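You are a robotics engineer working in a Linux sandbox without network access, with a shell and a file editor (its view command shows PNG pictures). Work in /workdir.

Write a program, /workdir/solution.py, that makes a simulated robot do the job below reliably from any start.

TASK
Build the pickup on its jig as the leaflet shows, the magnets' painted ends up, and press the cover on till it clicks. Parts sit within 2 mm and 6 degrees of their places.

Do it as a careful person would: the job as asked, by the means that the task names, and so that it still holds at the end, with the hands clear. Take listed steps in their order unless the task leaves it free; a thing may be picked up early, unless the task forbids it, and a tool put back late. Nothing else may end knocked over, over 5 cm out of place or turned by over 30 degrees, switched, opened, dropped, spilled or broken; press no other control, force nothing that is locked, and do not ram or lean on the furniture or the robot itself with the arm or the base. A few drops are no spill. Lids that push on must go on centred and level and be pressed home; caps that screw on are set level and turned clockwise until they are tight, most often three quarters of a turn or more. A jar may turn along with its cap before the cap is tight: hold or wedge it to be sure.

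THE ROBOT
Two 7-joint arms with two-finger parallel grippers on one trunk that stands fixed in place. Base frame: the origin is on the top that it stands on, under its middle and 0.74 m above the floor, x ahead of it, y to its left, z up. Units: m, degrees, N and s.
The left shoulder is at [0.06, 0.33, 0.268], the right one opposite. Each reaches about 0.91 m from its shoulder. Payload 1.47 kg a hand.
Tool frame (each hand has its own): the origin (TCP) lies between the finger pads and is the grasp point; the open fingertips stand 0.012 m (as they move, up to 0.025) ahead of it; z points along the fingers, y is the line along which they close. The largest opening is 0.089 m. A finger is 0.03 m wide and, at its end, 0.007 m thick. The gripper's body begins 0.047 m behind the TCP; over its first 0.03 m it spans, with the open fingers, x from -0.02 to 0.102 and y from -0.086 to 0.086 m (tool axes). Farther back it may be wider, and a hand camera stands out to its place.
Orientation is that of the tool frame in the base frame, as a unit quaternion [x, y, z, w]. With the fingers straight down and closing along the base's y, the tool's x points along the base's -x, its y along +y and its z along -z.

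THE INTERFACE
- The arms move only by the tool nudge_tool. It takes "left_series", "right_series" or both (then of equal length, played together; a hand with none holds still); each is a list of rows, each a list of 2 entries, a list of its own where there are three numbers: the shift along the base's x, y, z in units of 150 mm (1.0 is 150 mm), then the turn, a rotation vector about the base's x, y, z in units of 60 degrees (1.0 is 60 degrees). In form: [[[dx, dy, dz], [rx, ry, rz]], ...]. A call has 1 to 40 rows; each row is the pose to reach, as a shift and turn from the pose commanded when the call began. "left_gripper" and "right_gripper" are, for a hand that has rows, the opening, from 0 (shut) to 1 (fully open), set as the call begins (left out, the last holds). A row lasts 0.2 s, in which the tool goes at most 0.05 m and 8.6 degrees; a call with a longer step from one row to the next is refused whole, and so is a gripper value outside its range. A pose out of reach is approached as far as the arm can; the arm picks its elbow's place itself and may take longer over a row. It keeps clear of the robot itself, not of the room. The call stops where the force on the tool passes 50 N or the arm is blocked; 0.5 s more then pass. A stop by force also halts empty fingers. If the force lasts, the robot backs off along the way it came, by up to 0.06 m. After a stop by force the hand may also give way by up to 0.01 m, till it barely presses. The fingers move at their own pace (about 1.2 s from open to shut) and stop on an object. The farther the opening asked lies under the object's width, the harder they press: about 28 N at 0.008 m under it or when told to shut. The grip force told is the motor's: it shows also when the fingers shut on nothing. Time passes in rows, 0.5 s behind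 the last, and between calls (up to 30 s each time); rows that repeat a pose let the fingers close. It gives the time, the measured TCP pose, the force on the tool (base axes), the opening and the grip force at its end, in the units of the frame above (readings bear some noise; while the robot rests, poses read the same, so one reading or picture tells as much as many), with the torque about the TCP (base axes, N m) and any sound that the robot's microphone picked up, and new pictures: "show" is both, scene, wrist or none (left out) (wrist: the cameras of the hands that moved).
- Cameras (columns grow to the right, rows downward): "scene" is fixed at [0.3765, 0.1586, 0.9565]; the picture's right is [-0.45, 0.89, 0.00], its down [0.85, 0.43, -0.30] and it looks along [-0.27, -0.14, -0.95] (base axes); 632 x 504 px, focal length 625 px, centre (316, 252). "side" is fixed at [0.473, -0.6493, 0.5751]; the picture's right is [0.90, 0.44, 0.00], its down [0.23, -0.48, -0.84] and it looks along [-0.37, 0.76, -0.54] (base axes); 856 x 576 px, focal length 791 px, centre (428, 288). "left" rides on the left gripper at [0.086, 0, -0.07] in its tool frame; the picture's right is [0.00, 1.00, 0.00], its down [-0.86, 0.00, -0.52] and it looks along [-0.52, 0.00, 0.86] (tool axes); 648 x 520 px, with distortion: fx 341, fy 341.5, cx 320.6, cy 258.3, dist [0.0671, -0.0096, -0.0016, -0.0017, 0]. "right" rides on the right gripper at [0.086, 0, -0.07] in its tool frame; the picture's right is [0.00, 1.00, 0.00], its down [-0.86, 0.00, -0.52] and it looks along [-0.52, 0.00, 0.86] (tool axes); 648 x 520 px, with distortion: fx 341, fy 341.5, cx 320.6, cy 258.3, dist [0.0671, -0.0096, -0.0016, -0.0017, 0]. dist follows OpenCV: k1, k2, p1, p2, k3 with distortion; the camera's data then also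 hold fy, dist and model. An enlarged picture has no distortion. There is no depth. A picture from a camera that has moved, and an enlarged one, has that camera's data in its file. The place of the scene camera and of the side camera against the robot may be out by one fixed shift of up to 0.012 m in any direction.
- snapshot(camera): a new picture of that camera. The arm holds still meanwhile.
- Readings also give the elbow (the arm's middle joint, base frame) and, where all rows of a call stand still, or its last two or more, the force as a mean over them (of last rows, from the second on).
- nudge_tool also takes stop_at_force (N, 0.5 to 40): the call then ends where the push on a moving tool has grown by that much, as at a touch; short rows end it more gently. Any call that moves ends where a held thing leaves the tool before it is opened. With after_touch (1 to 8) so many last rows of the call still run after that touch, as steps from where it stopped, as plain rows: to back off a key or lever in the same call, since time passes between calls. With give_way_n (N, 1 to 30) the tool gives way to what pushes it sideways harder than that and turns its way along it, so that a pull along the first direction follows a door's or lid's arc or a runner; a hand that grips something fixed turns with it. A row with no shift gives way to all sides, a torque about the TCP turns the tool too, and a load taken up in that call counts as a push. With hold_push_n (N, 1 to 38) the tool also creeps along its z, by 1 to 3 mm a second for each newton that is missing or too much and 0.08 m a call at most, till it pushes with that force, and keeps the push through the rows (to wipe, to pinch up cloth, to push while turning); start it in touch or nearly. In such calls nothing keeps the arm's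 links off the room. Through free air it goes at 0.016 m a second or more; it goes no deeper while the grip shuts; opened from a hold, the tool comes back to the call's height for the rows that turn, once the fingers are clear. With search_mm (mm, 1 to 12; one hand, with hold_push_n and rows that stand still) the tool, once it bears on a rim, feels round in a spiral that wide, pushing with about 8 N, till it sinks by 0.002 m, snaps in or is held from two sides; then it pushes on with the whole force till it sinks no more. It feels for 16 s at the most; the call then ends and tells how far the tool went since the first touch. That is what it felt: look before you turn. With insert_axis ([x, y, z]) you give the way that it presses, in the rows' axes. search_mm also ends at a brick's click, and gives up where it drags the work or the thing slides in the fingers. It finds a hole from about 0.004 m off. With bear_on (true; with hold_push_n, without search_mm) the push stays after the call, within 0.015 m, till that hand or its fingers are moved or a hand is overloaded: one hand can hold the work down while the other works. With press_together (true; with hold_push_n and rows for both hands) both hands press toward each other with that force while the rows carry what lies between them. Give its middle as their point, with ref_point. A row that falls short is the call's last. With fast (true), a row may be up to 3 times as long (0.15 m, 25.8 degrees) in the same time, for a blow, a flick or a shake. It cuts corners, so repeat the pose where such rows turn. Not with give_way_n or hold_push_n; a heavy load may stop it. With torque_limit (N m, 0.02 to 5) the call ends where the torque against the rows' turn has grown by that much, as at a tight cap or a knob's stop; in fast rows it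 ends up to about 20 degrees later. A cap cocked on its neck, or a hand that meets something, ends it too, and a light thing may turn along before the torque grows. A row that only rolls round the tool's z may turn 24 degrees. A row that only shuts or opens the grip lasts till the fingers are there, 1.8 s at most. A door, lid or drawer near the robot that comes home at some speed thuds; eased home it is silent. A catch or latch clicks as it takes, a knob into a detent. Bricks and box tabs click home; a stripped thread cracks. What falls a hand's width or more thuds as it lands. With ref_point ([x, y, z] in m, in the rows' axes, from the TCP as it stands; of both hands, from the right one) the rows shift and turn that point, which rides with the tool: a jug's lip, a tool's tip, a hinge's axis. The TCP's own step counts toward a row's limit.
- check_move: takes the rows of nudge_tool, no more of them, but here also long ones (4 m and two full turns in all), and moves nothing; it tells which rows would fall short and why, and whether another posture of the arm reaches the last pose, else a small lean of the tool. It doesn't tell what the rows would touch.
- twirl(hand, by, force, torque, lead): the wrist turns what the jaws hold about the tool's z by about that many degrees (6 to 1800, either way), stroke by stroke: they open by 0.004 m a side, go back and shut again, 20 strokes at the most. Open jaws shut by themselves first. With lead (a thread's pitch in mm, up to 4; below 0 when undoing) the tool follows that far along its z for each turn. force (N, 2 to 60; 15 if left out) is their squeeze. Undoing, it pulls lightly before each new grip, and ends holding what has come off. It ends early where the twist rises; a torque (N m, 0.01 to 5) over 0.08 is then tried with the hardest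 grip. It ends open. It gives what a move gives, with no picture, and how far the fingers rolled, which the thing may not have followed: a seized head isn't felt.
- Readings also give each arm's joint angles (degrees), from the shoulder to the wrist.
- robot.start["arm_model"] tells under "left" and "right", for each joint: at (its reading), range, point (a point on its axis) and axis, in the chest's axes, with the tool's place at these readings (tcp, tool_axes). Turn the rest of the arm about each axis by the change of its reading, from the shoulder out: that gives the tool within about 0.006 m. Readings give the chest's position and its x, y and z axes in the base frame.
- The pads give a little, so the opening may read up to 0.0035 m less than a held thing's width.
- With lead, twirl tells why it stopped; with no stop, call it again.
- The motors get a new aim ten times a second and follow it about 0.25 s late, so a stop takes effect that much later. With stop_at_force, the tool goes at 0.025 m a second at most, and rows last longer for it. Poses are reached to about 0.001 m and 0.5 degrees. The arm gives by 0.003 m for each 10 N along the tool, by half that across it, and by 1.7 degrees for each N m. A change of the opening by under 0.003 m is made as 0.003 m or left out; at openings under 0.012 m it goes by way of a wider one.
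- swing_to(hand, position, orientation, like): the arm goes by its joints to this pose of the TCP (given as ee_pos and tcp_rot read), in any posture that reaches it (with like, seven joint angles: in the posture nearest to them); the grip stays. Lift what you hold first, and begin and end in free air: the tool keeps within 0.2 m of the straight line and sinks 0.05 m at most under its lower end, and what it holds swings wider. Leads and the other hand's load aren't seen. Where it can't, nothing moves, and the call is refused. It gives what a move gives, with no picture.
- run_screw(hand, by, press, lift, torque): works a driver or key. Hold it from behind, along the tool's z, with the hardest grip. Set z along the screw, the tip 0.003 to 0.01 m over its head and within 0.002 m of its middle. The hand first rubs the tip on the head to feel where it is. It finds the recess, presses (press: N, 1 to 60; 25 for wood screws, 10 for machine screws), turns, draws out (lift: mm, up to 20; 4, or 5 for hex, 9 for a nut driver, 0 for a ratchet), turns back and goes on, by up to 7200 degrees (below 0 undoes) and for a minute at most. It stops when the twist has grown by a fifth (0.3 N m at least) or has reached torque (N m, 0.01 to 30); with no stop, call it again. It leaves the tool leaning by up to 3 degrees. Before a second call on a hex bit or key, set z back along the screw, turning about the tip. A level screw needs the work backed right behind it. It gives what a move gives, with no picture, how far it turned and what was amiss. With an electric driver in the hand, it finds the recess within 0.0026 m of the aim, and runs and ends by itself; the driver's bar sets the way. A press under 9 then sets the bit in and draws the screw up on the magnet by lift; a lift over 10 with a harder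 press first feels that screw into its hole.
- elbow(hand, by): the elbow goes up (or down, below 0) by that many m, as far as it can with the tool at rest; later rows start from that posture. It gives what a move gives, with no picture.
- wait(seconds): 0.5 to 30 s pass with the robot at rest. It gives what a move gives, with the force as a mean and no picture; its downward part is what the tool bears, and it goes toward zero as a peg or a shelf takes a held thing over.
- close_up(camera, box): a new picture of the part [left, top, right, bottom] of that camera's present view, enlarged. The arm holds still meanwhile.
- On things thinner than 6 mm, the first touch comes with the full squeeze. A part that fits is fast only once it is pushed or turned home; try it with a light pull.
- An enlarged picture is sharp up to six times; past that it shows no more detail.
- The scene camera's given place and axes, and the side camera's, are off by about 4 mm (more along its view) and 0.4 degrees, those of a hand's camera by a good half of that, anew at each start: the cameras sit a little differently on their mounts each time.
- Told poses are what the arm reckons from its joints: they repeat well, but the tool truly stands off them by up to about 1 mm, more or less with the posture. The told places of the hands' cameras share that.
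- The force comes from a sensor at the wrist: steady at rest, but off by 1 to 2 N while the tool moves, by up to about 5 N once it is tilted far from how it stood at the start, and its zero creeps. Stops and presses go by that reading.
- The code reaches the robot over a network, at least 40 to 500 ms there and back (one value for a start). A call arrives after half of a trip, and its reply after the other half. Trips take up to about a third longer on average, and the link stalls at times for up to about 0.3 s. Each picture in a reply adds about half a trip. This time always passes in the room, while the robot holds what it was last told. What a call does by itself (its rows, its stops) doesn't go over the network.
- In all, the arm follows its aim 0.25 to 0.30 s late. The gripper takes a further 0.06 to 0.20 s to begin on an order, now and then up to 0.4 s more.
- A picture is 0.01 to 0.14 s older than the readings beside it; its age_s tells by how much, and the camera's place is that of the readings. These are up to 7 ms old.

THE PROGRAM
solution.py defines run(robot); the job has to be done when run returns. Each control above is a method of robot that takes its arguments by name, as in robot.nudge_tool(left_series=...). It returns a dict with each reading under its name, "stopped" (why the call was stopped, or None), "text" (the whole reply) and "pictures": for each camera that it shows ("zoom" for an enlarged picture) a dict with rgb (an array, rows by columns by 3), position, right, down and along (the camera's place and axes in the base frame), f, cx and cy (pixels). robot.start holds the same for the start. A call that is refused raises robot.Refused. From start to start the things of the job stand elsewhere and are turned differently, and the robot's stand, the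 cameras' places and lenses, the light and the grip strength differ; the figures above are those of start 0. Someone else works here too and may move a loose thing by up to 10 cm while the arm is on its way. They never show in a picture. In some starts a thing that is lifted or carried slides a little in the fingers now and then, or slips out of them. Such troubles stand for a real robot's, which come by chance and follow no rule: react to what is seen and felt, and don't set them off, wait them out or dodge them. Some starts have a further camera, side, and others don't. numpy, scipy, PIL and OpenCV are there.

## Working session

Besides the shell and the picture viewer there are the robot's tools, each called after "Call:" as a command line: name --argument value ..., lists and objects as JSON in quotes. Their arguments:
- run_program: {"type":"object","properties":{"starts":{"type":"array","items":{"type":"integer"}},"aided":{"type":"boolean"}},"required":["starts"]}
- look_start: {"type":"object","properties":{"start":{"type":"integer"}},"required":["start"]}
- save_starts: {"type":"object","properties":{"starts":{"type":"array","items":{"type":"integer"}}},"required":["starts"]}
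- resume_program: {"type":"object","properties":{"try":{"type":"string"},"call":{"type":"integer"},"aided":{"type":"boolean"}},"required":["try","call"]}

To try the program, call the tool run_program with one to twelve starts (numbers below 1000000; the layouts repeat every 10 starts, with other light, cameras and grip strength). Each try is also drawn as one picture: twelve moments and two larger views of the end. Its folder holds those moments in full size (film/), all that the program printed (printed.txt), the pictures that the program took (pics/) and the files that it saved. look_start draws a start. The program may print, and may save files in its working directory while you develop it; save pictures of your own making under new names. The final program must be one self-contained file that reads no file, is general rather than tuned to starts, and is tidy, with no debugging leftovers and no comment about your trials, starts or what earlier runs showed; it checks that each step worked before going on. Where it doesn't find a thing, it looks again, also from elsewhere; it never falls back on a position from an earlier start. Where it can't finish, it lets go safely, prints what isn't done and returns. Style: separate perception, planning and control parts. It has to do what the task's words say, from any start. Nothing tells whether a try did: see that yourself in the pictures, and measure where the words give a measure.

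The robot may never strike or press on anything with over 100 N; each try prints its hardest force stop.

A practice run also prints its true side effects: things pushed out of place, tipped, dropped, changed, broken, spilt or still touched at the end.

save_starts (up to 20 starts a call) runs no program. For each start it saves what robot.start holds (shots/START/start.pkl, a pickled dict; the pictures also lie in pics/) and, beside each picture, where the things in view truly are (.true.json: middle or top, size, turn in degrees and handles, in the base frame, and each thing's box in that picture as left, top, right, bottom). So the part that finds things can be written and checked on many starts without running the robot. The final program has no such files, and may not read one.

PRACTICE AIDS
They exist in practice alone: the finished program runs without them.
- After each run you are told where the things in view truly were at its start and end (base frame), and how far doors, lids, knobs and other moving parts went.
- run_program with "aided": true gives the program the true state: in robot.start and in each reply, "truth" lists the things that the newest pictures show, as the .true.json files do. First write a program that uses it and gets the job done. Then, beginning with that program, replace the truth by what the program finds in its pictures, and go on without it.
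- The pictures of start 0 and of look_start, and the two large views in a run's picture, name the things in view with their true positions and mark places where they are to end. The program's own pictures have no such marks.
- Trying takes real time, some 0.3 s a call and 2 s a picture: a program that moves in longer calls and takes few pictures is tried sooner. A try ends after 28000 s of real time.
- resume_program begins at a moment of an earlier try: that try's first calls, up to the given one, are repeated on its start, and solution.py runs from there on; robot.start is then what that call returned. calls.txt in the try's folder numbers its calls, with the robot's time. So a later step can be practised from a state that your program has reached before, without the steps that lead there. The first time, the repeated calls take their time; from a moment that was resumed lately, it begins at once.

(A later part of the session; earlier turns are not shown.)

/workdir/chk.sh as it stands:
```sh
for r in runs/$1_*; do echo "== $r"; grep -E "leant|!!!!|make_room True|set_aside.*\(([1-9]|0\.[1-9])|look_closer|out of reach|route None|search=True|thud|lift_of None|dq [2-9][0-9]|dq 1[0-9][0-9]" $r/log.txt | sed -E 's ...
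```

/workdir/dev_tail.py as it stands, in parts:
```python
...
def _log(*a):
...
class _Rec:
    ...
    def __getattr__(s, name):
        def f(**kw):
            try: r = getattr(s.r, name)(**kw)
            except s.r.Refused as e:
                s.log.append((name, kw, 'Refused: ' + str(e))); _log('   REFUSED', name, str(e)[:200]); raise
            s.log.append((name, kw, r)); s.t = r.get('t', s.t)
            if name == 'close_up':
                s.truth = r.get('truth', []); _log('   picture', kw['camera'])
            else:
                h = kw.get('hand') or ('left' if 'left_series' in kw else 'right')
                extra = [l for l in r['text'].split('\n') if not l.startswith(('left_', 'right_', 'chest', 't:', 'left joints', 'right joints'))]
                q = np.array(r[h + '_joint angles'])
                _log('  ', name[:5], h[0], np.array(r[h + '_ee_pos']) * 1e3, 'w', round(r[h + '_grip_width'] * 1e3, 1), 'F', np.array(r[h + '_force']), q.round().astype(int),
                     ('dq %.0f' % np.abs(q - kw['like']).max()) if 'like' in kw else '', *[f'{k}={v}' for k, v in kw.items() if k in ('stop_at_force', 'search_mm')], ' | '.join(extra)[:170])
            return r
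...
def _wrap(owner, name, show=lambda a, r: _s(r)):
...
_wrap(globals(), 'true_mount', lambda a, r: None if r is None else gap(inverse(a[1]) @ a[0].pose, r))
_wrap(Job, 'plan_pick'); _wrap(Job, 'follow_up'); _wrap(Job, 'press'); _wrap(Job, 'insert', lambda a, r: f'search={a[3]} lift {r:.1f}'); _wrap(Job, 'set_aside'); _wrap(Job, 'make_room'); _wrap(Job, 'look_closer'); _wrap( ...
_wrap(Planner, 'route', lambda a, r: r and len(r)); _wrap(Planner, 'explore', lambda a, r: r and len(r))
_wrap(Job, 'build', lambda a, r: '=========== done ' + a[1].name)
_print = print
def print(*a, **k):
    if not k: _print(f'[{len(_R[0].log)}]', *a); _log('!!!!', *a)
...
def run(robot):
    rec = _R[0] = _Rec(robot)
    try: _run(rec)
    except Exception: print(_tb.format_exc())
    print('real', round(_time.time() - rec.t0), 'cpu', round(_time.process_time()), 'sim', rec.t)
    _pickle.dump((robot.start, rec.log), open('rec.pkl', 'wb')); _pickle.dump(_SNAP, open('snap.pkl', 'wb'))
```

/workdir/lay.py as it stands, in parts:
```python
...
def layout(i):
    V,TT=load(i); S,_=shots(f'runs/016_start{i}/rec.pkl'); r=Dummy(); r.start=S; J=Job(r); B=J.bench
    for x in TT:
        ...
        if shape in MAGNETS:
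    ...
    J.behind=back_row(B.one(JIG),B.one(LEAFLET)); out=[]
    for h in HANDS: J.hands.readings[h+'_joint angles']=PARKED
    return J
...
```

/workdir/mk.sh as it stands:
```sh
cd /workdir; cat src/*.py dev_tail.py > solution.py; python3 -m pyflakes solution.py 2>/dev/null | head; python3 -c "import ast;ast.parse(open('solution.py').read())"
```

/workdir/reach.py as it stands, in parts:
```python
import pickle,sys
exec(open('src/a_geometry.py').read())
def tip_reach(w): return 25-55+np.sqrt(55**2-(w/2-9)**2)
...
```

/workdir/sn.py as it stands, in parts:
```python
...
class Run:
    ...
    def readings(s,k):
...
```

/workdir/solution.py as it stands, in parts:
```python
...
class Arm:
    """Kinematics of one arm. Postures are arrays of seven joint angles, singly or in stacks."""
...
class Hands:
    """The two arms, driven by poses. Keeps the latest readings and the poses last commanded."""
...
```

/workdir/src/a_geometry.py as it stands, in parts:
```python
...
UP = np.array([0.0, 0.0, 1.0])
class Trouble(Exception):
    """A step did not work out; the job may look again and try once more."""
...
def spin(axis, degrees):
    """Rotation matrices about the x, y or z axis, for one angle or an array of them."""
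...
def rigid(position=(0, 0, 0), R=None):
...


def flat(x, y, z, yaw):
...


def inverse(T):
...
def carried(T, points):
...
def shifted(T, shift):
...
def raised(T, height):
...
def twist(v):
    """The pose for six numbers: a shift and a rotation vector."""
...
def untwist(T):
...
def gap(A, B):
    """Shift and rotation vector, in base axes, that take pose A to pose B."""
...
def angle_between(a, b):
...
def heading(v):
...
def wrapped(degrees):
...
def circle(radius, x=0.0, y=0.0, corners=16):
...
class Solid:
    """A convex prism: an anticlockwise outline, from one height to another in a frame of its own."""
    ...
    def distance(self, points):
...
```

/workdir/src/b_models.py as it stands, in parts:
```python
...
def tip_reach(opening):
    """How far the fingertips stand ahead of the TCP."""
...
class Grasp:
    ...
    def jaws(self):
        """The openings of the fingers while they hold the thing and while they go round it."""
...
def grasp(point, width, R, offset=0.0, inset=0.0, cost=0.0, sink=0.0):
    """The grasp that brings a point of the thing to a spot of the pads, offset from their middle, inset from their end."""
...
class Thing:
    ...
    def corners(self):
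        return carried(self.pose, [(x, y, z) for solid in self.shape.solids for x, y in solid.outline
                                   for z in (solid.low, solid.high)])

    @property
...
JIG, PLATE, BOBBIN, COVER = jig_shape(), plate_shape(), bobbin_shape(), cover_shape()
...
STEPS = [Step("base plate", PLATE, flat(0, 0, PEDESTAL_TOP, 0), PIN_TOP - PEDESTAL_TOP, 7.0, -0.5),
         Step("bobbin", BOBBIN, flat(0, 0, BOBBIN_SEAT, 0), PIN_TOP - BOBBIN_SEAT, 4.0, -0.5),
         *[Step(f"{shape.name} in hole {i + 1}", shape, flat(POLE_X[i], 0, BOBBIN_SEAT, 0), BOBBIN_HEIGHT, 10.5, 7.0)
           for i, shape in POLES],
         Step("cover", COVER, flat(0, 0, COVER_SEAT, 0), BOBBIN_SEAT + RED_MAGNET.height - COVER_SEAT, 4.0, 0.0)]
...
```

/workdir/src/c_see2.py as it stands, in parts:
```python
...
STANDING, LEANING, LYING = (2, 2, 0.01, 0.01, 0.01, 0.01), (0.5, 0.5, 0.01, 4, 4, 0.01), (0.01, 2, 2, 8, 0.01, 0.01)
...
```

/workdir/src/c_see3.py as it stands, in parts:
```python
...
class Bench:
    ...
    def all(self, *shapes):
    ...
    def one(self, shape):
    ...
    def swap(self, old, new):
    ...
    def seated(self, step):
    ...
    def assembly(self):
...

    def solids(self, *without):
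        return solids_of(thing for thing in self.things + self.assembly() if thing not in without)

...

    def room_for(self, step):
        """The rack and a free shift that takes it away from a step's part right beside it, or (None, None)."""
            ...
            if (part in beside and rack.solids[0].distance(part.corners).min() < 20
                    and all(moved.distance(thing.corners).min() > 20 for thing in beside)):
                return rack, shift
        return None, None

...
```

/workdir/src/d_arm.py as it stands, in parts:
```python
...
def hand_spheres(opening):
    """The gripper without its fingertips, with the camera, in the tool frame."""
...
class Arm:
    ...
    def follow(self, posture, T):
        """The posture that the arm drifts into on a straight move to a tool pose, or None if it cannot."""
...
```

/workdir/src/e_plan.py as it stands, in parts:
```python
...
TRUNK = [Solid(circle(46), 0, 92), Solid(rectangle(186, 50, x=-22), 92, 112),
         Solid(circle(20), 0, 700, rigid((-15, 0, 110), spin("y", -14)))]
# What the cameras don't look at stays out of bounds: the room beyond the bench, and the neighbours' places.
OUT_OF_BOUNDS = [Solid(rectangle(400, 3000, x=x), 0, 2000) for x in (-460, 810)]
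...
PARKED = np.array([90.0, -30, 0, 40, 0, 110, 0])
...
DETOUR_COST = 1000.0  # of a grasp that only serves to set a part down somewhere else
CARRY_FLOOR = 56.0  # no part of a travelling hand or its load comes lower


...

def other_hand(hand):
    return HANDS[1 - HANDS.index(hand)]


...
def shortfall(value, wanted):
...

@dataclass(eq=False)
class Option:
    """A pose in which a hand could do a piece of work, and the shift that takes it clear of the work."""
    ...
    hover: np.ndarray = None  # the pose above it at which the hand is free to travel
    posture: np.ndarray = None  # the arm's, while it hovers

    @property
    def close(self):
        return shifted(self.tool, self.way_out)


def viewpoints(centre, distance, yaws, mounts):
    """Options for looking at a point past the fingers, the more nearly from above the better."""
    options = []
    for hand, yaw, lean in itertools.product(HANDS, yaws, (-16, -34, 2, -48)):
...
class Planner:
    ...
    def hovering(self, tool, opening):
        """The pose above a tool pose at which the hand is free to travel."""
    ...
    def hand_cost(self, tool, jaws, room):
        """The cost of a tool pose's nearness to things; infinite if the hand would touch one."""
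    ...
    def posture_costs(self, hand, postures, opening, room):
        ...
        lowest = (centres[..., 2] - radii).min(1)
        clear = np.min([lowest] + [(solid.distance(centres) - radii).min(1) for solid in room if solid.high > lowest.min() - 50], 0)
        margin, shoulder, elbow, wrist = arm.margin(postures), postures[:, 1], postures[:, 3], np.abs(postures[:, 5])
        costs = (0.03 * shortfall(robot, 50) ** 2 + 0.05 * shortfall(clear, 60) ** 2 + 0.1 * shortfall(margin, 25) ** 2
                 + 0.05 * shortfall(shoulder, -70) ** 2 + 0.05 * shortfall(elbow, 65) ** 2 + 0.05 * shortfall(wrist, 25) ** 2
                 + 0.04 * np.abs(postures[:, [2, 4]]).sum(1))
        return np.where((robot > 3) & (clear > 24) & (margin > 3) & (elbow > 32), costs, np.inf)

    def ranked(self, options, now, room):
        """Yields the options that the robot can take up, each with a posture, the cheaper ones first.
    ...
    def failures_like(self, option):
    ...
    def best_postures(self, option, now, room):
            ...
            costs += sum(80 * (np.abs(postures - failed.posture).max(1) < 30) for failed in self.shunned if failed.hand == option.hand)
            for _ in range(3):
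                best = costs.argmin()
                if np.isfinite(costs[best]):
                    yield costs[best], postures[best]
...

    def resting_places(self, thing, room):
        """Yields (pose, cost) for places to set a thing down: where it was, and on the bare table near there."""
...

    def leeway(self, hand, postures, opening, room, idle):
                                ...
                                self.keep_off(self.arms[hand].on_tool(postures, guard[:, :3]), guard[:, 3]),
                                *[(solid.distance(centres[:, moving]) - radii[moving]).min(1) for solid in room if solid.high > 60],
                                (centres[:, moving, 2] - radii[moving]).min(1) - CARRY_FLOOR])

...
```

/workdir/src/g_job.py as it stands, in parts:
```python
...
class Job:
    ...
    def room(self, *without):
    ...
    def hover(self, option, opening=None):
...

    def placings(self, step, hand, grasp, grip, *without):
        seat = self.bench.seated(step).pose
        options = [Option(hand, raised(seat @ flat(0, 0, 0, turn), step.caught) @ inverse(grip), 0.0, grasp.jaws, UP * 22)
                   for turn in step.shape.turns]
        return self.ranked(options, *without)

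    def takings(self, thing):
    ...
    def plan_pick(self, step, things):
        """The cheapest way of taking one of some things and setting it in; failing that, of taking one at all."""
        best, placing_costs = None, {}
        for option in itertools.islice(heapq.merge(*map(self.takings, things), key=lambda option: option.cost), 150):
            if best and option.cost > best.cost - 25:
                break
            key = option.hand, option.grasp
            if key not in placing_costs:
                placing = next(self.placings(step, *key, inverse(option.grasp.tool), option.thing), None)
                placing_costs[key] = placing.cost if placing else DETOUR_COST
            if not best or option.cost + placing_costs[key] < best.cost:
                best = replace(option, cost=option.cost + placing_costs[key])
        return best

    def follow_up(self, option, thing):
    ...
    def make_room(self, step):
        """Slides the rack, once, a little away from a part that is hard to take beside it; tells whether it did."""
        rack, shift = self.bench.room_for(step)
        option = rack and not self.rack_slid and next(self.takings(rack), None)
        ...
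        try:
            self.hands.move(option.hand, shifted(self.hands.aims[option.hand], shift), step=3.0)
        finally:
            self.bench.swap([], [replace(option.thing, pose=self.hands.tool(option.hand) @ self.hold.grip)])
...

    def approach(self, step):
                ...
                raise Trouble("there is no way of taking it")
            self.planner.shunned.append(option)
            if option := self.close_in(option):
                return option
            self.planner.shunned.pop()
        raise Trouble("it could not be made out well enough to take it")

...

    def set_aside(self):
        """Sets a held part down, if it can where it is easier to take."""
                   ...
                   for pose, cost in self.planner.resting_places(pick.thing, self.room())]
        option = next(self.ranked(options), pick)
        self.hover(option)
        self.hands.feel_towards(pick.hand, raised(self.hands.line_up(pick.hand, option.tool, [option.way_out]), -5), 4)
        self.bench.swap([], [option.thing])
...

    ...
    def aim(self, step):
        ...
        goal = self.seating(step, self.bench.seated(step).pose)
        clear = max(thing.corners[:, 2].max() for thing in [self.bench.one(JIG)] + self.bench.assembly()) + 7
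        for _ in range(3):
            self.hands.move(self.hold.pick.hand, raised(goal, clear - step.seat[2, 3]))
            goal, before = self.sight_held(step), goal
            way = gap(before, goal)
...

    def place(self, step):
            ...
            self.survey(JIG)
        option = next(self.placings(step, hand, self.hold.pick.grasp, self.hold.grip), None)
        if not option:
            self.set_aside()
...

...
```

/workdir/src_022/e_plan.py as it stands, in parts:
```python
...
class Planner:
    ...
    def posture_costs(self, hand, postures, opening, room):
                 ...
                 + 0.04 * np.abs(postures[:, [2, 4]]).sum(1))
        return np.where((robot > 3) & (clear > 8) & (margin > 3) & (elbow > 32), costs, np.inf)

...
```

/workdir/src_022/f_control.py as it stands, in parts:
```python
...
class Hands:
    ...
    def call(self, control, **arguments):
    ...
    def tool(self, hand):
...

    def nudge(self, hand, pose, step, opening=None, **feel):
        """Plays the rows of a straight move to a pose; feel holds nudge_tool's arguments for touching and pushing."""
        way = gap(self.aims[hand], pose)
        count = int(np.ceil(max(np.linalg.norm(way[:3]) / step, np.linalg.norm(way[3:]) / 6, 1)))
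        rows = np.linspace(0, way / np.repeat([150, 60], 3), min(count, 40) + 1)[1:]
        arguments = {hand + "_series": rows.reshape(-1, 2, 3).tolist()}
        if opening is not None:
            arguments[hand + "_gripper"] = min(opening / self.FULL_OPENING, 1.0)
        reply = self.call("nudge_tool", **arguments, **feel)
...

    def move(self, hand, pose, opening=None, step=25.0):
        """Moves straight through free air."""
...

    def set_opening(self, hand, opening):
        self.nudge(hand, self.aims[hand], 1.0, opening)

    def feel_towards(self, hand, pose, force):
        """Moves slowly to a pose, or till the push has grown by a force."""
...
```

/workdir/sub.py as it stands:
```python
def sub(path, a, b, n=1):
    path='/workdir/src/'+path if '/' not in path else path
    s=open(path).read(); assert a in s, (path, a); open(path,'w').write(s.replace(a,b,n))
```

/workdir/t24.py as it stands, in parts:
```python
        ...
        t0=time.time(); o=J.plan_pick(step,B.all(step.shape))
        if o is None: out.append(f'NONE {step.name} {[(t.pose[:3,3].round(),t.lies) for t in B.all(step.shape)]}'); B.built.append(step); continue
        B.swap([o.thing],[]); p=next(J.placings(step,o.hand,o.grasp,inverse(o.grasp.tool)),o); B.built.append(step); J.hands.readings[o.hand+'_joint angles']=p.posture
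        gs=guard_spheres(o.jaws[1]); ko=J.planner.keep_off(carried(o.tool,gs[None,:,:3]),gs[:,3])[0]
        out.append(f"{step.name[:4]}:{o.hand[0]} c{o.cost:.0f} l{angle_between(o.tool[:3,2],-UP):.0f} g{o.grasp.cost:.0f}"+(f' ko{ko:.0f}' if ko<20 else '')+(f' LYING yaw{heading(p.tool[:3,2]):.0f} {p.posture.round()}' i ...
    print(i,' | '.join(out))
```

```bash
cd /workdir; cp -r src src_027; cat > p1.py <<'E'
from sub import sub
# --- geometry
sub('a_geometry.py','''    @property
    def top(self):
        return self.pose[2, 3] + self.high
''','''    @property
    def top(self):
        return self.pose[2, 3] + self.high

    @property
    def corners(self):
        return carried(self.pose, [(x, y, z) for x, y in self.outline for z in (self.low, self.high)])
''')
sub('b_models.py','''        return carried(self.pose, [(x, y, z) for solid in self.shape.solids for x, y in solid.outline
                                   for z in (solid.low, solid.high)])
''','''        return np.vstack([solid.corners for solid in self.solids])
''')
# --- planning
sub('e_plan.py','''CARRY_FLOOR = 56.0  # no part of a travelling hand or its load comes lower
''','''SWING_COST = 120.0  # of carrying a part high, by the joints, in place of straight and low
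TRAVEL_FLOOR = 56.0  # no part of a hand that goes by the joints comes lower
LOW_FLOOR, SKIM = 17.0, 9.0  # a part that is carried low keeps so far over this height, and over all that is higher
''')
import re
s=open('src/e_plan.py').read().replace('CARRY_FLOOR','TRAVEL_FLOOR'); open('src/e_plan.py','w').write(s)
sub('e_plan.py','''# What the cameras don't look at''','''ARM_FEET = [Solid(circle(62, 60, y), 0, 12) for y in (-330, 330)]
# What the cameras don't look at''')
sub('e_plan.py','''        clear = np.min([lowest] + [(solid.distance(centres) - radii).min(1) for solid in room if solid.high > lowest.min() - 50], 0)
''','''        clear = np.min([lowest] + [(solid.distance(centres) - radii).min(1) - 16 * is_tall(solid)
                                   for solid in room if solid.high > lowest.min() - 50], 0)
''')
sub('e_plan.py','0.05 * shortfall(clear, 60) ** 2','0.04 * shortfall(clear, 50) ** 2')
sub('e_plan.py','(clear > 24)','(clear > 8)')
sub('e_plan.py','for solid in room if solid.high > 60],','for solid in filter(is_tall, room)],')
sub('e_plan.py','''def other_hand(hand):''','''def is_tall(solid):
    return solid.high > 60


def other_hand(hand):''')
sub('e_plan.py','''@dataclass(eq=False)
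class Option:''','''def load_spheres(shape, grip, width):
    """Spheres, in the tool frame, that mark out a hand, its fingertips and the part between them."""
    tips = list(itertools.product((-15, 0, 15), (-width / 2 - 7, width / 2 + 7), tip_reach(width) - np.array([0, 15])))
    points = np.vstack([tips, carried(grip, shape.edges[::len(shape.edges) // 60 + 1, 0])])
    return np.vstack([hand_spheres(width), np.c_[points, np.zeros(len(points))]])


def bowed(start, goal, bow, long_way):
    """Tool poses on a bow from one pose to another, turning about the upright the short or the long way round."""
    turn, chord = goal[:3, :3] @ start[:3, :3].T, gap(start, goal)[:3]
    yaw = wrapped(2 * heading(Rotation.from_matrix(turn).as_quat()[[3, 2]]))
    tip = untwist(rigid(R=spin("z", -yaw) @ turn))
    yaw -= np.copysign(360, yaw) * long_way
    count = int(max(np.linalg.norm(chord) * (1 + 2 * abs(bow)) / 16, np.hypot(yaw, np.linalg.norm(tip)) / 6)) + 2
    return np.array([rigid(start[:3, 3] + t * chord + 4 * t * (1 - t) * bow * np.cross(UP, chord),
                           spin("z", t * yaw) @ twist(t * tip)[:3, :3] @ start[:3, :3]) for t in np.linspace(0, 1, count)])


def skimming(way, load, room):
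    """The poses of a way, each at the height at which a load just passes over what lies there."""
    centres, radii = np.array([carried(pose, load[:, :3]) for pose in way]), load[:, 3]
    floor = np.full(centres.shape[:2], LOW_FLOOR)
    for solid in room:
        heights = solid.corners[:, 2]
        if heights.max() > LOW_FLOOR and not is_tall(solid):
            over = solid.distance(centres * [1, 1, 0] + UP * heights.mean()) < radii + 12
            floor[over] = np.maximum(floor[over], heights.max())
    rises = (floor + SKIM + radii - centres[..., 2]).max(1)
    rises[[0, -1]] = np.maximum(rises[[0, -1]], 0)
    rows = np.arange(len(way))
    levels = (way[:, 2, 3] + rises - 8 * shortfall(1, np.abs(rows - rows[:, None]))).max(1)
    return [raised(pose, level - pose[2, 3]) for pose, level in zip(way, levels)]


@dataclass(eq=False)
class Option:''')
sub('e_plan.py','''    posture: np.ndarray = None  # the arm's, while it hovers
''','''    posture: np.ndarray = None  # the arm's, while it hovers
    way: list = None  # the poses by which a part is carried there straight and low
''')
sub('e_plan.py','''    def resting_places(self, thing, room):''','''    def carrying(self, start, posture, options, load, room):
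        """The cheapest of some options to which a hand can carry its load straight and low, with that way; or None."""
        options = [replace(option, cost=option.cost + self.hand_cost(option.tool, option.jaws, room) + 40 * self.failures_like(option)
                           + 0.05 * np.linalg.norm(gap(start, option.tool)[3:])) for option in options]
        best = Option(None, None, DETOUR_COST)
        for option in sorted(options, key=lambda option: option.cost)[:8]:
            for bow, long_way in ((0, False), (0.15, False), (-0.15, False), (0, True), (0.35, False), (-0.35, False)):
                cost = option.cost + 80 * abs(bow) + 25 * long_way
                if cost + 15 < best.cost:
                    way = skimming(bowed(start, option.close, bow, long_way), load, room)
                    cost += self.way_cost(option, posture, way, room)
                    best = replace(option, cost=cost, way=way) if cost < best.cost else best
        return best if best.way else None

    def way_cost(self, option, posture, way, room):
        """The cost of the postures that an arm drifts through on a way to an option; infinite if it can't follow."""
        postures = []
        for pose in way[:-1:2] + [way[-1], option.tool]:
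            posture = self.arms[option.hand].follow(posture, pose)
            if posture is None:
                return np.inf
            postures.append(posture)
        leeway = self.leeway(option.hand, np.array(postures), option.jaws[1], room, PARKED)[:, :-1]
        costs = self.posture_costs(option.hand, np.array(postures), option.jaws[1], room)
        return costs[-1] + 0.3 * costs.max() if (leeway >= np.minimum(leeway[[0, -1]].min(0) - 2, 15)).all() else np.inf

    def resting_places(self, thing, room):''')
sub('e_plan.py','shortfall(1, np.abs(rows - rows[:, None]))','np.maximum(np.abs(rows - rows[:, None]) - 1, 0)')
# --- control
sub('f_control.py','''    def nudge(self, hand, pose, step, opening=None, **feel):
        """Plays the rows of a straight move to a pose; feel holds nudge_tool's arguments for touching and pushing."""
        way = gap(self.aims[hand], pose)
        count = int(np.ceil(max(np.linalg.norm(way[:3]) / step, np.linalg.norm(way[3:]) / 6, 1)))
        rows = np.linspace(0, way / np.repeat([150, 60], 3), min(count, 40) + 1)[1:]
        arguments = {hand + "_series": rows.reshape(-1, 2, 3).tolist()}
        if opening is not None:
''','''    def rows(self, hand, poses, step):
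        """The rows that lead straight from pose to pose in steps of some millimetres at most."""
        rows = [np.zeros(6)]
        for start, pose in zip([self.aims[hand], *poses], poses):
            way = gap(start, pose)
            count = int(np.ceil(max(np.linalg.norm(way[:3]) / step, np.linalg.norm(way[3:]) / 6.5, 1)))
            rows += list(np.linspace(rows[-1], gap(self.aims[hand], pose), min(count, 40) + 1)[1:])
        return {hand + "_series": (np.array(rows[1:]) / np.repeat([150, 60], 3)).reshape(-1, 2, 3).tolist()}

    def nudge(self, hand, pose, step, opening=None, via=(), **feel):
        """Plays the rows of a move to a pose; feel holds nudge_tool's arguments for touching and pushing."""
        arguments = self.rows(hand, [*via, pose], step)
        if opening is not None:
''')
sub('f_control.py','''    def set_opening(self, hand, opening):''','''    def glide(self, hand, way):
        """Follows a way through free air, as far as the robot finds it in reach; tells whether the hand got there."""
        for first in range(0, len(way), 26):
            poses = way[first:first + 26]
            if "short" in self.call("check_move", **self.rows(hand, poses, 24.0))["text"]:
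                return False
            reply = self.nudge(hand, poses[-1], 24.0, via=poses[:-1])
            if reply["stopped"]:
                raise Trouble(reply["stopped"])
            if self.aims[hand] is not poses[-1]:
                return False
        return True

    def set_opening(self, hand, opening):''')
# --- job
sub('g_job.py','''    def placings(self, step, hand, grasp, grip, *without):
        seat = self.bench.seated(step).pose
        options = [Option(hand, raised(seat @ flat(0, 0, 0, turn), step.caught) @ inverse(grip), 0.0, grasp.jaws, UP * 22)
                   for turn in step.shape.turns]
        return self.ranked(options, *without)
''','''    def placings(self, step, hand, grasp, grip):
        seat, way_out = raised(self.bench.seated(step).pose, step.caught), UP * (self.bench.clear_lift(step) - step.caught)
        return [Option(hand, seat @ flat(0, 0, 0, turn) @ inverse(grip), 0.0, grasp.jaws, way_out) for turn in step.shape.turns]
''')
sub('g_job.py','''        best, placing_costs = None, {}
        for option in itertools.islice(heapq.merge(*map(self.takings, things), key=lambda option: option.cost), 150):
            if best and option.cost > best.cost - 25:
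                break
            key = option.hand, option.grasp
            if key not in placing_costs:
                placing = next(self.placings(step, *key, inverse(option.grasp.tool), option.thing), None)
                placing_costs[key] = placing.cost if placing else DETOUR_COST
            if not best or option.cost + placing_costs[key] < best.cost:
                best = replace(option, cost=option.cost + placing_costs[key])
        return best
''','''        best, by_joints = None, {}
        for option in itertools.islice(heapq.merge(*map(self.takings, things), key=lambda option: option.cost), 150):
            if best and option.cost > best.cost - 25:
                break
            key, grip = (option.hand, option.grasp), inverse(option.grasp.tool)
            placings = self.placings(step, *key, grip)
            if key not in by_joints:
                by_joints[key] = next(self.ranked(placings, option.thing), None)
            cost = by_joints[key].cost + SWING_COST if by_joints[key] else DETOUR_COST
            if by_joints[key] and (not best or option.cost + by_joints[key].cost < best.cost):
                load = load_spheres(step.shape, grip, option.grasp.width)
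                low = self.planner.carrying(option.close, option.posture, placings, load, self.room(option.thing))
                cost = min(cost, low.cost) if low else cost
            if not best or option.cost + cost < best.cost:
                best = replace(option, cost=option.cost + cost)
        return best
''')
sub('g_job.py','''        option = next(self.ranked(options), pick)
        self.hover(option)
        self.hands.feel''','''        option = self.carry(options)
        if not option:
            self.hover(option := pick)
        self.hands.feel''')
sub('g_job.py','''    def set_aside(self):''','''    def carry(self, options):
        """Takes the held part over the best of some places, straight and low if the arm can; gives that option."""
        hands, pick = self.hands, self.hold.pick
        load = load_spheres(pick.thing.shape, self.hold.grip, pick.grasp.width)
        low = self.planner.carrying(hands.aims[pick.hand], hands.posture(pick.hand), options, load, self.room())
        if low and hands.glide(pick.hand, low.way):
            return replace(low, hover=self.planner.hovering(low.close, low.jaws[1]), posture=hands.posture(pick.hand))
        for option in self.ranked(options):
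            self.hover(option)
            return option
        return None

    def set_aside(self):''')
sub('g_job.py','''        clear = max(thing.corners[:, 2].max() for thing in [self.bench.one(JIG)] + self.bench.assembly()) + 7
        for _ in range(3):
            self.hands.move(self.hold.pick.hand, raised(goal, clear - step.seat[2, 3]))
''','''        for _ in range(3):
            self.hands.move(self.hold.pick.hand, raised(goal, self.bench.clear_lift(step)))
''')
sub('g_job.py','''        option = next(self.placings(step, hand, self.hold.pick.grasp, self.hold.grip), None)
''','''        option = self.carry(self.placings(step, hand, self.hold.pick.grasp, self.hold.grip))
''')
sub('g_job.py','''        self.planner.shunned.append(option)
        self.hover(option)
        self.setting = option
''','''        self.planner.shunned.append(option)
        self.setting = option
''')
sub('g_job.py','self.bench.room_for(step)','self.bench.room_for(step, TRUNK + ARM_FEET)')
sub('g_job.py','''            self.hands.move(option.hand, shifted(self.hands.aims[option.hand], shift), step=3.0)
''','''            self.hands.feel_towards(option.hand, shifted(self.hands.aims[option.hand], shift), 6)
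''')
sub('c_see3.py','''    def room_for(self, step):''','''    def room_for(self, step, fixed):''')
sub('c_see3.py','''                    and all(moved.distance(thing.corners).min() > 20 for thing in beside)):''','''                    and all(moved.distance(thing.corners).min() > 20 for thing in beside)
                    and all(moved.distance(solid.corners).min() > 5 for solid in fixed)):''')
sub('c_see3.py','''    def solids(self, *without):''','''    def clear_lift(self, step):
        """The lift above its seat at which a part is well clear of the assembly."""
        return max(thing.corners[:, 2].max() for thing in self.all(JIG) + self.assembly()) + 7 - step.seat[2, 3]

    def solids(self, *without):''')
E
python3 p1.py; sh mk.sh; head -12 t5.py | cut -c1-160
cat > t54.py <<'E'
exec(open('lay.py').read())
for i in map(int,sys.argv[1:]):
    J=layout(i); B=J.bench; out=[]
    for step in STEPS:
        t0=time.time(); o=J.plan_pick(step,B.all(step.shape))
        if o is None: out.append(f'NONE {step.name} {[(t.pose[:3,3].round(),t.lies) for t in B.all(step.shape)]}'); B.built.append(step); continue
        B.swap([o.thing],[]); grip=inverse(o.grasp.tool); P=J.placings(step,o.hand,o.grasp,grip)
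        low=J.planner.carrying(o.close,o.posture,P,load_spheres(step.shape,grip,o.grasp.width),J.room())
        p=next(J.ranked(P),o); B.built.append(step); J.hands.readings[o.hand+'_joint angles']=p.posture
        out.append(f"{step.name[:4]}:{o.hand[0]} c{o.cost:.0f} l{angle_between(o.tool[:3,2],-UP):.0f} g{o.grasp.cost:.0f} "+(f'n{len(low.way)} c{low.cost:.0f}' if low else 'SWING')+(' LYING' if o.thing.lies else '')+(f' {time.time()-t0:.0f}s' if time.time()-t0>3 else ''))
    print(i,' | '.join(out))
E
(python3 t54.py 0 1 2 3 4 > o1.txt 2>&1 &  python3 t54.py 5 6 7 8 9 > o2.txt 2>&1; wait); cat o1.txt o2.txt
```

```text
exec(open('/workdir/lib.py').read())
from tr import things
M=pickle.load(open('mounts.pkl','rb'))
NAME={PLATE:'copper base plate',BOBBIN:'wound bobbin',COVER:'pickup cover',JIG:'pickup jig',RACK:'magnet rack',BOARD:'pickup parts board',RED_MAGNET:'red-tipped
def load(i):
    S,sh=shots(f'runs/016_start{i}/rec.pkl'); V=[mkview(s,M[i,s[0]]) for s in sh]
    TT={}
    for s in sh:
        for t in s[4]:
            if 'yaw' in t: TT[t['name'],tuple(np.round(t['centre'],2))]=t
    return V,list(TT.values())
def err(t,TT):
0 base:l c138 l23 g45 n11 c79 7s | bobb:l c141 l24 g89 n19 c21 | red :r c35 l0 g0 n15 c15 3s | red :r c41 l0 g0 n18 c20 | blue:l c44 l0 g0 n7 c41 8s | blue:r c62 l0 g5 n16 c36 62s | blue:r c49 l0 g0 n18 c35 57s | blue:r c125 l40 g46 n18 c24 55s | cove:l c188 l25 g24 n12 c129 24s
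1 base:r c155 l37 g26 n22 c56 4s | bobb:l c20 l2 g0 n14 c2 | red :l c55 l27 g27 n13 c2 | red :r c118 l27 g27 n27 c49 19s | blue:r c69 l0 g14 n16 c21 13s | blue:l c71 l27 g27 n7 c9 35s | blue:r c79 l0 g14 n24 c28 17s | blue:r c98 l27 g27 n27 c45 63s | cove:l c36 l7 g0 n14 c20
2 base:r c71 l3 g0 n12 c42 | bobb:r c49 l1 g0 n29 c20 | red :l c30 l0 g5 n12 c4 | red :l c53 l15 g28 n17 c4 | blue:l c43 l0 g0 n15 c41 3s | blue:l c46 l0 g0 n13 c30 5s | blue:l c33 l0 g5 n16 c12 | blue:l c28 l0 g5 n12 c3 | cove:l c49 l9 g0 n14 c34
3 base:r c66 l13 g14 n18 c34 | bobb:r c51 l0 g0 n31 c33 | red :l c32 l0 g14 n12 c0 | red :l c57 l27 g27 n18 c4 | blue:l c47 l0 g0 n11 c32 6s | blue:l c39 l0 g5 n17 c19 | blue:l c32 l0 g5 n16 c5 | blue:l c57 l27 g27 n15 c5 | cove:l c60 l30 g8 n15 c28
4 base:r c88 l1 g0 n11 c54 | bobb:r c28 l0 g0 n11 c10 | red :l c21 l0 g0 n13 c5 | red :l c43 l0 g5 n14 c17 | blue:l c45 l0 g5 n16 c26 13s | blue:l c43 l0 g5 n17 c23 6s | blue:l c36 l0 g5 n17 c10 6s | blue:r c77 l27 g27 n10 c24 9s | cove:r c68 l1 g16 n12 c29
5 base:r c141 l24 g29 n21 c43 7s | bobb:l c23 l1 g0 n12 c2 | red :l c50 l0 g14 n14 c0 4s | red :r c77 l0 g14 n17 c26 4s | blue:l c43 l0 g0 n15 c29 4s | blue:l c53 l15 g17 n13 c13 | blue:r c215 l27 g40 n26 c30 3s | NONE blue magnet in hole 6 [(array([ 153., -347.,    0.]), False)] | cove:l c30 l2 g0 n13 c26
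6 base:r c84 l13 g14 n13 c33 | bobb:r c27 l0 g0 n11 c10 | red :l c21 l0 g0 n15 c5 | red :l c77 l0 g0 n19 c57 LYING 6s | blue:l c51 l0 g0 n22 c36 8s | blue:l c49 l0 g5 n27 c28 5s | blue:l c29 l0 g5 n18 c9 | blue:l c35 l0 g5 n15 c7 | cove:r c49 l8 g0 n14 c32
7 base:r c72 l2 g0 n15 c44 | bobb:r c39 l1 g0 n28 c20 | red :l c19 l0 g0 n14 c3 | red :l c36 l0 g0 n12 c20 | blue:l c35 l0 g0 n13 c33 4s | blue:l c63 l15 g17 n19 c20 | blue:l c63 l0 g14 n20 c4 | blue:l c1074 l0 g50 SWING LYING | cove:r c48 l11 g0 n16 c30
8 base:r c159 l37 g42 n23 c70 | bobb:l c24 l1 g0 n14 c2 | red :l c29 l15 g11 n15 c3 | red :r c66 l40 g29 n17 c14 3s | blue:l c39 l0 g5 n14 c19 3s | blue:l c41 l0 g5 n11 c20 | blue:l c58 l27 g27 n14 c4 | blue:r c125 l27 g27 n25 c63 35s | cove:l c35 l1 g0 n12 c20
9 base:r c82 l25 g29 n15 c35 | bobb:r c39 l1 g0 n12 c23 | red :l c18 l0 g0 n17 c2 | red :l c35 l0 g14 n11 c8 | blue:l c50 l15 g17 n24 c17 | blue:l c45 l0 g14 n17 c8 | blue:l c72 l27 g27 n15 c5 | blue:l c132 l27 g27 n12 c3 | cove:l c50 l7 g0 n22 c34
```

```bash
cd /workdir; cat > p2.py <<'E'
from sub import sub
sub('g_job.py','''        best, by_joints = None, {}
        for option in itertools.islice(heapq.merge(*map(self.takings, things), key=lambda option: option.cost), 150):
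            if best and option.cost > best.cost - 25:
                break
            key, grip = (option.hand, option.grasp), inverse(option.grasp.tool)
            placings = self.placings(step, *key, grip)
            if key not in by_joints:
                by_joints[key] = next(self.ranked(placings, option.thing), None)
            cost = by_joints[key].cost + SWING_COST if by_joints[key] else DETOUR_COST
            if by_joints[key] and (not best or option.cost + by_joints[key].cost < best.cost):
                load = load_spheres(step.shape, grip, option.grasp.width)
                low = self.planner.carrying(option.close, option.posture, placings, load, self.room(option.thing))
                cost = min(cost, low.cost) if low else cost
            if not best or option.cost + cost < best.cost:
                best = replace(option, cost=option.cost + cost)
        return best
''','''        best, by_joints, worth_while = None, {}, np.inf
        for option in itertools.islice(heapq.merge(*map(self.takings, things), key=lambda option: option.cost), 150):
            if option.cost > worth_while:
                break
            key, grip = (option.hand, option.grasp), inverse(option.grasp.tool)
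            placings = self.placings(step, *key, grip)
            if key not in by_joints:
                by_joints[key] = next(self.ranked(placings, option.thing), None)
            cost = by_joints[key].cost + SWING_COST if by_joints[key] else DETOUR_COST
            if by_joints[key] and option.cost + by_joints[key].cost < worth_while:
                load, room = load_spheres(step.shape, grip, option.grasp.width), self.room(option.thing)
                low = self.planner.carrying(option.close, option.posture, placings, load, room, min(cost, worth_while - option.cost + 15))
                cost, worth_while = low.cost if low else cost, worth_while - 2
            if not best or option.cost + cost < best.cost:
                best = replace(option, cost=option.cost + cost)
                worth_while = min(worth_while, best.cost - 15)
        return best
''')
sub('e_plan.py','def carrying(self, start, posture, options, load, room):','def carrying(self, start, posture, options, load, room, ceiling=DETOUR_COST):')
sub('e_plan.py','best = Option(None, None, DETOUR_COST)','best = Option(None, None, ceiling)')
sub('dev_tail.py' if 0 else '../dev_tail.py',"_wrap(Job, 'plan_pick');","_wrap(Job, 'carry'); _wrap(Hands, 'glide', lambda a, r: f'{r} n{len(a[2])}'); _wrap(Job, 'plan_pick');")
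sub('../dev_tail.py',"            else:\n                h = kw.get('hand')","            elif name == 'check_move':\n                if 'short' in r['text']: _log('   check', r['text'][-170:])\n            else:\n                h = kw.get('hand')")
E
python3 p2.py; sh mk.sh; (python3 t54.py 0 1 > o1.txt 2>&1 &  python3 t54.py 8 5 7 > o2.txt 2>&1; wait); cat o1.txt o2.txt
```

```text
0 base:l c146 l3 g0 n11 c126 6s | bobb:l c152 l24 g89 n19 c27 | red :r c35 l0 g0 n15 c15 3s | red :r c41 l0 g0 n18 c20 3s | blue:r c48 l0 g0 n9 c45 13s | blue:r c67 l0 g0 n15 c52 16s | blue:r c44 l0 g5 n19 c18 4s | blue:r c152 l15 g28 n22 c73 38s | cove:r c198 l25 g8 n16 c147 13s
1 base:r c155 l37 g42 n22 c57 | bobb:l c20 l2 g0 n14 c2 | red :l c55 l27 g27 n13 c2 | red :r c118 l27 g27 n27 c49 7s | blue:r c78 l0 g5 n17 c38 10s | blue:l c71 l27 g27 n7 c9 15s | blue:r c79 l0 g14 n24 c28 7s | blue:r c98 l27 g16 n27 c46 14s | cove:l c36 l7 g0 n14 c20
8 base:r c159 l37 g42 n23 c70 | bobb:l c24 l1 g0 n14 c2 | red :l c29 l15 g11 n15 c3 | red :r c66 l40 g29 n17 c14 4s | blue:l c36 l0 g14 n15 c6 6s | blue:l c16 l15 g11 n11 c4 5s | blue:l c59 l27 g27 n14 c4 | blue:r c125 l27 g27 n25 c63 13s | cove:l c35 l1 g0 n12 c20
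5 base:r c141 l24 g29 n21 c43 4s | bobb:l c23 l1 g0 n12 c2 | red :l c50 l0 g14 n14 c0 5s | red :r c77 l0 g14 n17 c26 6s | blue:l c48 l0 g0 n15 c33 8s | blue:l c53 l15 g17 n13 c13 | blue:r c215 l27 g40 n26 c30 4s | NONE blue magnet in hole 6 [(array([ 153., -347.,    0.]), False)] | cove:l c30 l2 g0 n13 c26
7 base:r c72 l2 g0 n15 c44 | bobb:r c41 l1 g0 n28 c20 | red :l c19 l0 g0 n14 c3 | red :l c36 l0 g0 n12 c20 | blue:r c40 l0 g0 n13 c34 8s | blue:l c63 l15 g17 n19 c19 | blue:l c63 l0 g14 n20 c4 | blue:l c1074 l0 g50 SWING LYING | cove:r c44 l11 g0 n16 c29Traceback (most recent call last):
  File "/workdir/p2.py", line 38, in <module>
    sub('dev_tail.py' if 0 else '../dev_tail.py',"_wrap(Job, 'plan_pick');","_wrap(Job, 'carry'); _wrap(Hands, 'glide', lambda a, r: f'{r} n{len(a[2])}'); _wrap(Job, 'plan_pick');")
    ~~~^^^^^^^^^^^^^^^^^^^^^^^^^^^^^^^^^^^^^^^^^^^^^^^^^^^^^^^^^^^^^^^^^^^^^^^^^^^^^^^^^^^^^^^^^^^^^^^^^^^^^^^^^^^^^^^^^^^^^^^^^^^^^^^^^^^^^^^^^^^^^^^^^^^^^^^^^^^^^^^^^^^^^^^^^^^^^^
  File "/workdir/sub.py", line 3, in sub
    s=open(path).read(); assert a in s, (path, a); open(path,'w').write(s.replace(a,b,n))
      ~~~~^^^^^^
FileNotFoundError: [Errno 2] No such file or directory: '../dev_tail.py'
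```

```bash
cd /workdir; python3 - <<'E'
s=open('dev_tail.py').read()
s=s.replace("_wrap(Job, 'plan_pick');","_wrap(Job, 'carry'); _wrap(Job, 'plan_pick');")
s=s.replace("            else:\n                h = kw.get('hand')","            elif name == 'check_move':\n                if 'short' in r['text']: _log('   check SHORT', r['text'][-170:])\n            else:\n                h = kw.get('hand')")
s=s.replace("_print = print\n","""_glide = Hands.glide
def _g(self, hand, way):
    arm, q = Arm(self.robot.start, hand), self.posture(hand)
    for p in way: q = q if q is None else arm.follow(q, p)
    r = _glide(self, hand, way); _log('glide', r, len(way), 'drift', None if q is None else (self.posture(hand) - q).round().astype(int)); return r
Hands.glide = _g
_DROP = float(open('/dev/null').read() or DROPRATE); _rng = np.random.default_rng(); _due = {}
class _Dropper:
    def __init__(s, robot): s.r, s.start, s.Refused, s.t, s.w = robot, robot.start, robot.Refused, 0, {}
    def drop(s, h, rows):
        _log('   DROP'); still = [[[0, 0, 0], [0, 0, 0]]]
        s.r.nudge_tool(**{h + '_series': rows or still, h + '_gripper': (s.w[h] + 0.008) / 0.0889}); del _due[h]
        r = s.r.nudge_tool(**{h + '_series': still, h + '_gripper': 0}); r['stopped'] = 'the held thing left the tool'; return r
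    def __getattr__(s, name):
        def f(**kw):
            h = kw.get('hand') or kw.get('camera') or ('left' if 'left_series' in kw else 'right'); g = kw.get(h + '_gripper')
            if g: _due.pop(h, None)
            if name == 'nudge_tool' and h in _due and s.t + 0.2 * len(kw[h + '_series']) + 0.5 > _due[h] and len(kw) == 1:
                rows = np.array(kw[h + '_series']); k = int(np.clip((_due[h] - s.t) / 0.2, 0, len(rows) - 1))
                if k: s.r.nudge_tool(**{h + '_series': rows[:k].tolist()})
                return s.drop(h, (rows[k:k + 3] - rows[k - 1] * (k > 0)).tolist() if k < 8 else (rows[k:k + 3] - rows[k - 1]).reshape(-1, 2, 3).__mul__([[1], [0]]).tolist())
            r = getattr(s.r, name)(**kw); s.t = r.get('t', s.t)
            if g == 0 and 0.004 < r[h + '_grip_width'] and abs(r[h + '_grip_width'] - 0.05) > 0.003 and _rng.random() < _DROP:
                _due[h], s.w[h] = s.t + _rng.uniform(1.5, 11), r[h + '_grip_width']
            return r
        return f
_print = print
""").replace("float(open('/dev/null').read() or DROPRATE)","DROPRATE")
s=s.replace("rec = _R[0] = _Rec(robot)","rec = _R[0] = _Rec(_Dropper(robot) if _DROP else robot)")
open('dev_tail.py','w').write(s)
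open('mk.sh','w').write('''cd /workdir; cat src/*.py dev_tail.py | sed "s/DROPRATE/${1:-0}/" > solution.py; python3 -m pyflakes solution.py 2>/dev/null | head; python3 -c "import ast;ast.parse(open('solution.py').read())"\n''')
E
sed -i 's/leant|/leant|DROP|SHORT|glide False|/' chk.sh; sh mk.sh; grep -n "_DROP =" solution.py
```

```text
2146:_DROP = 0; _rng = np.random.default_rng(); _due = {}
```

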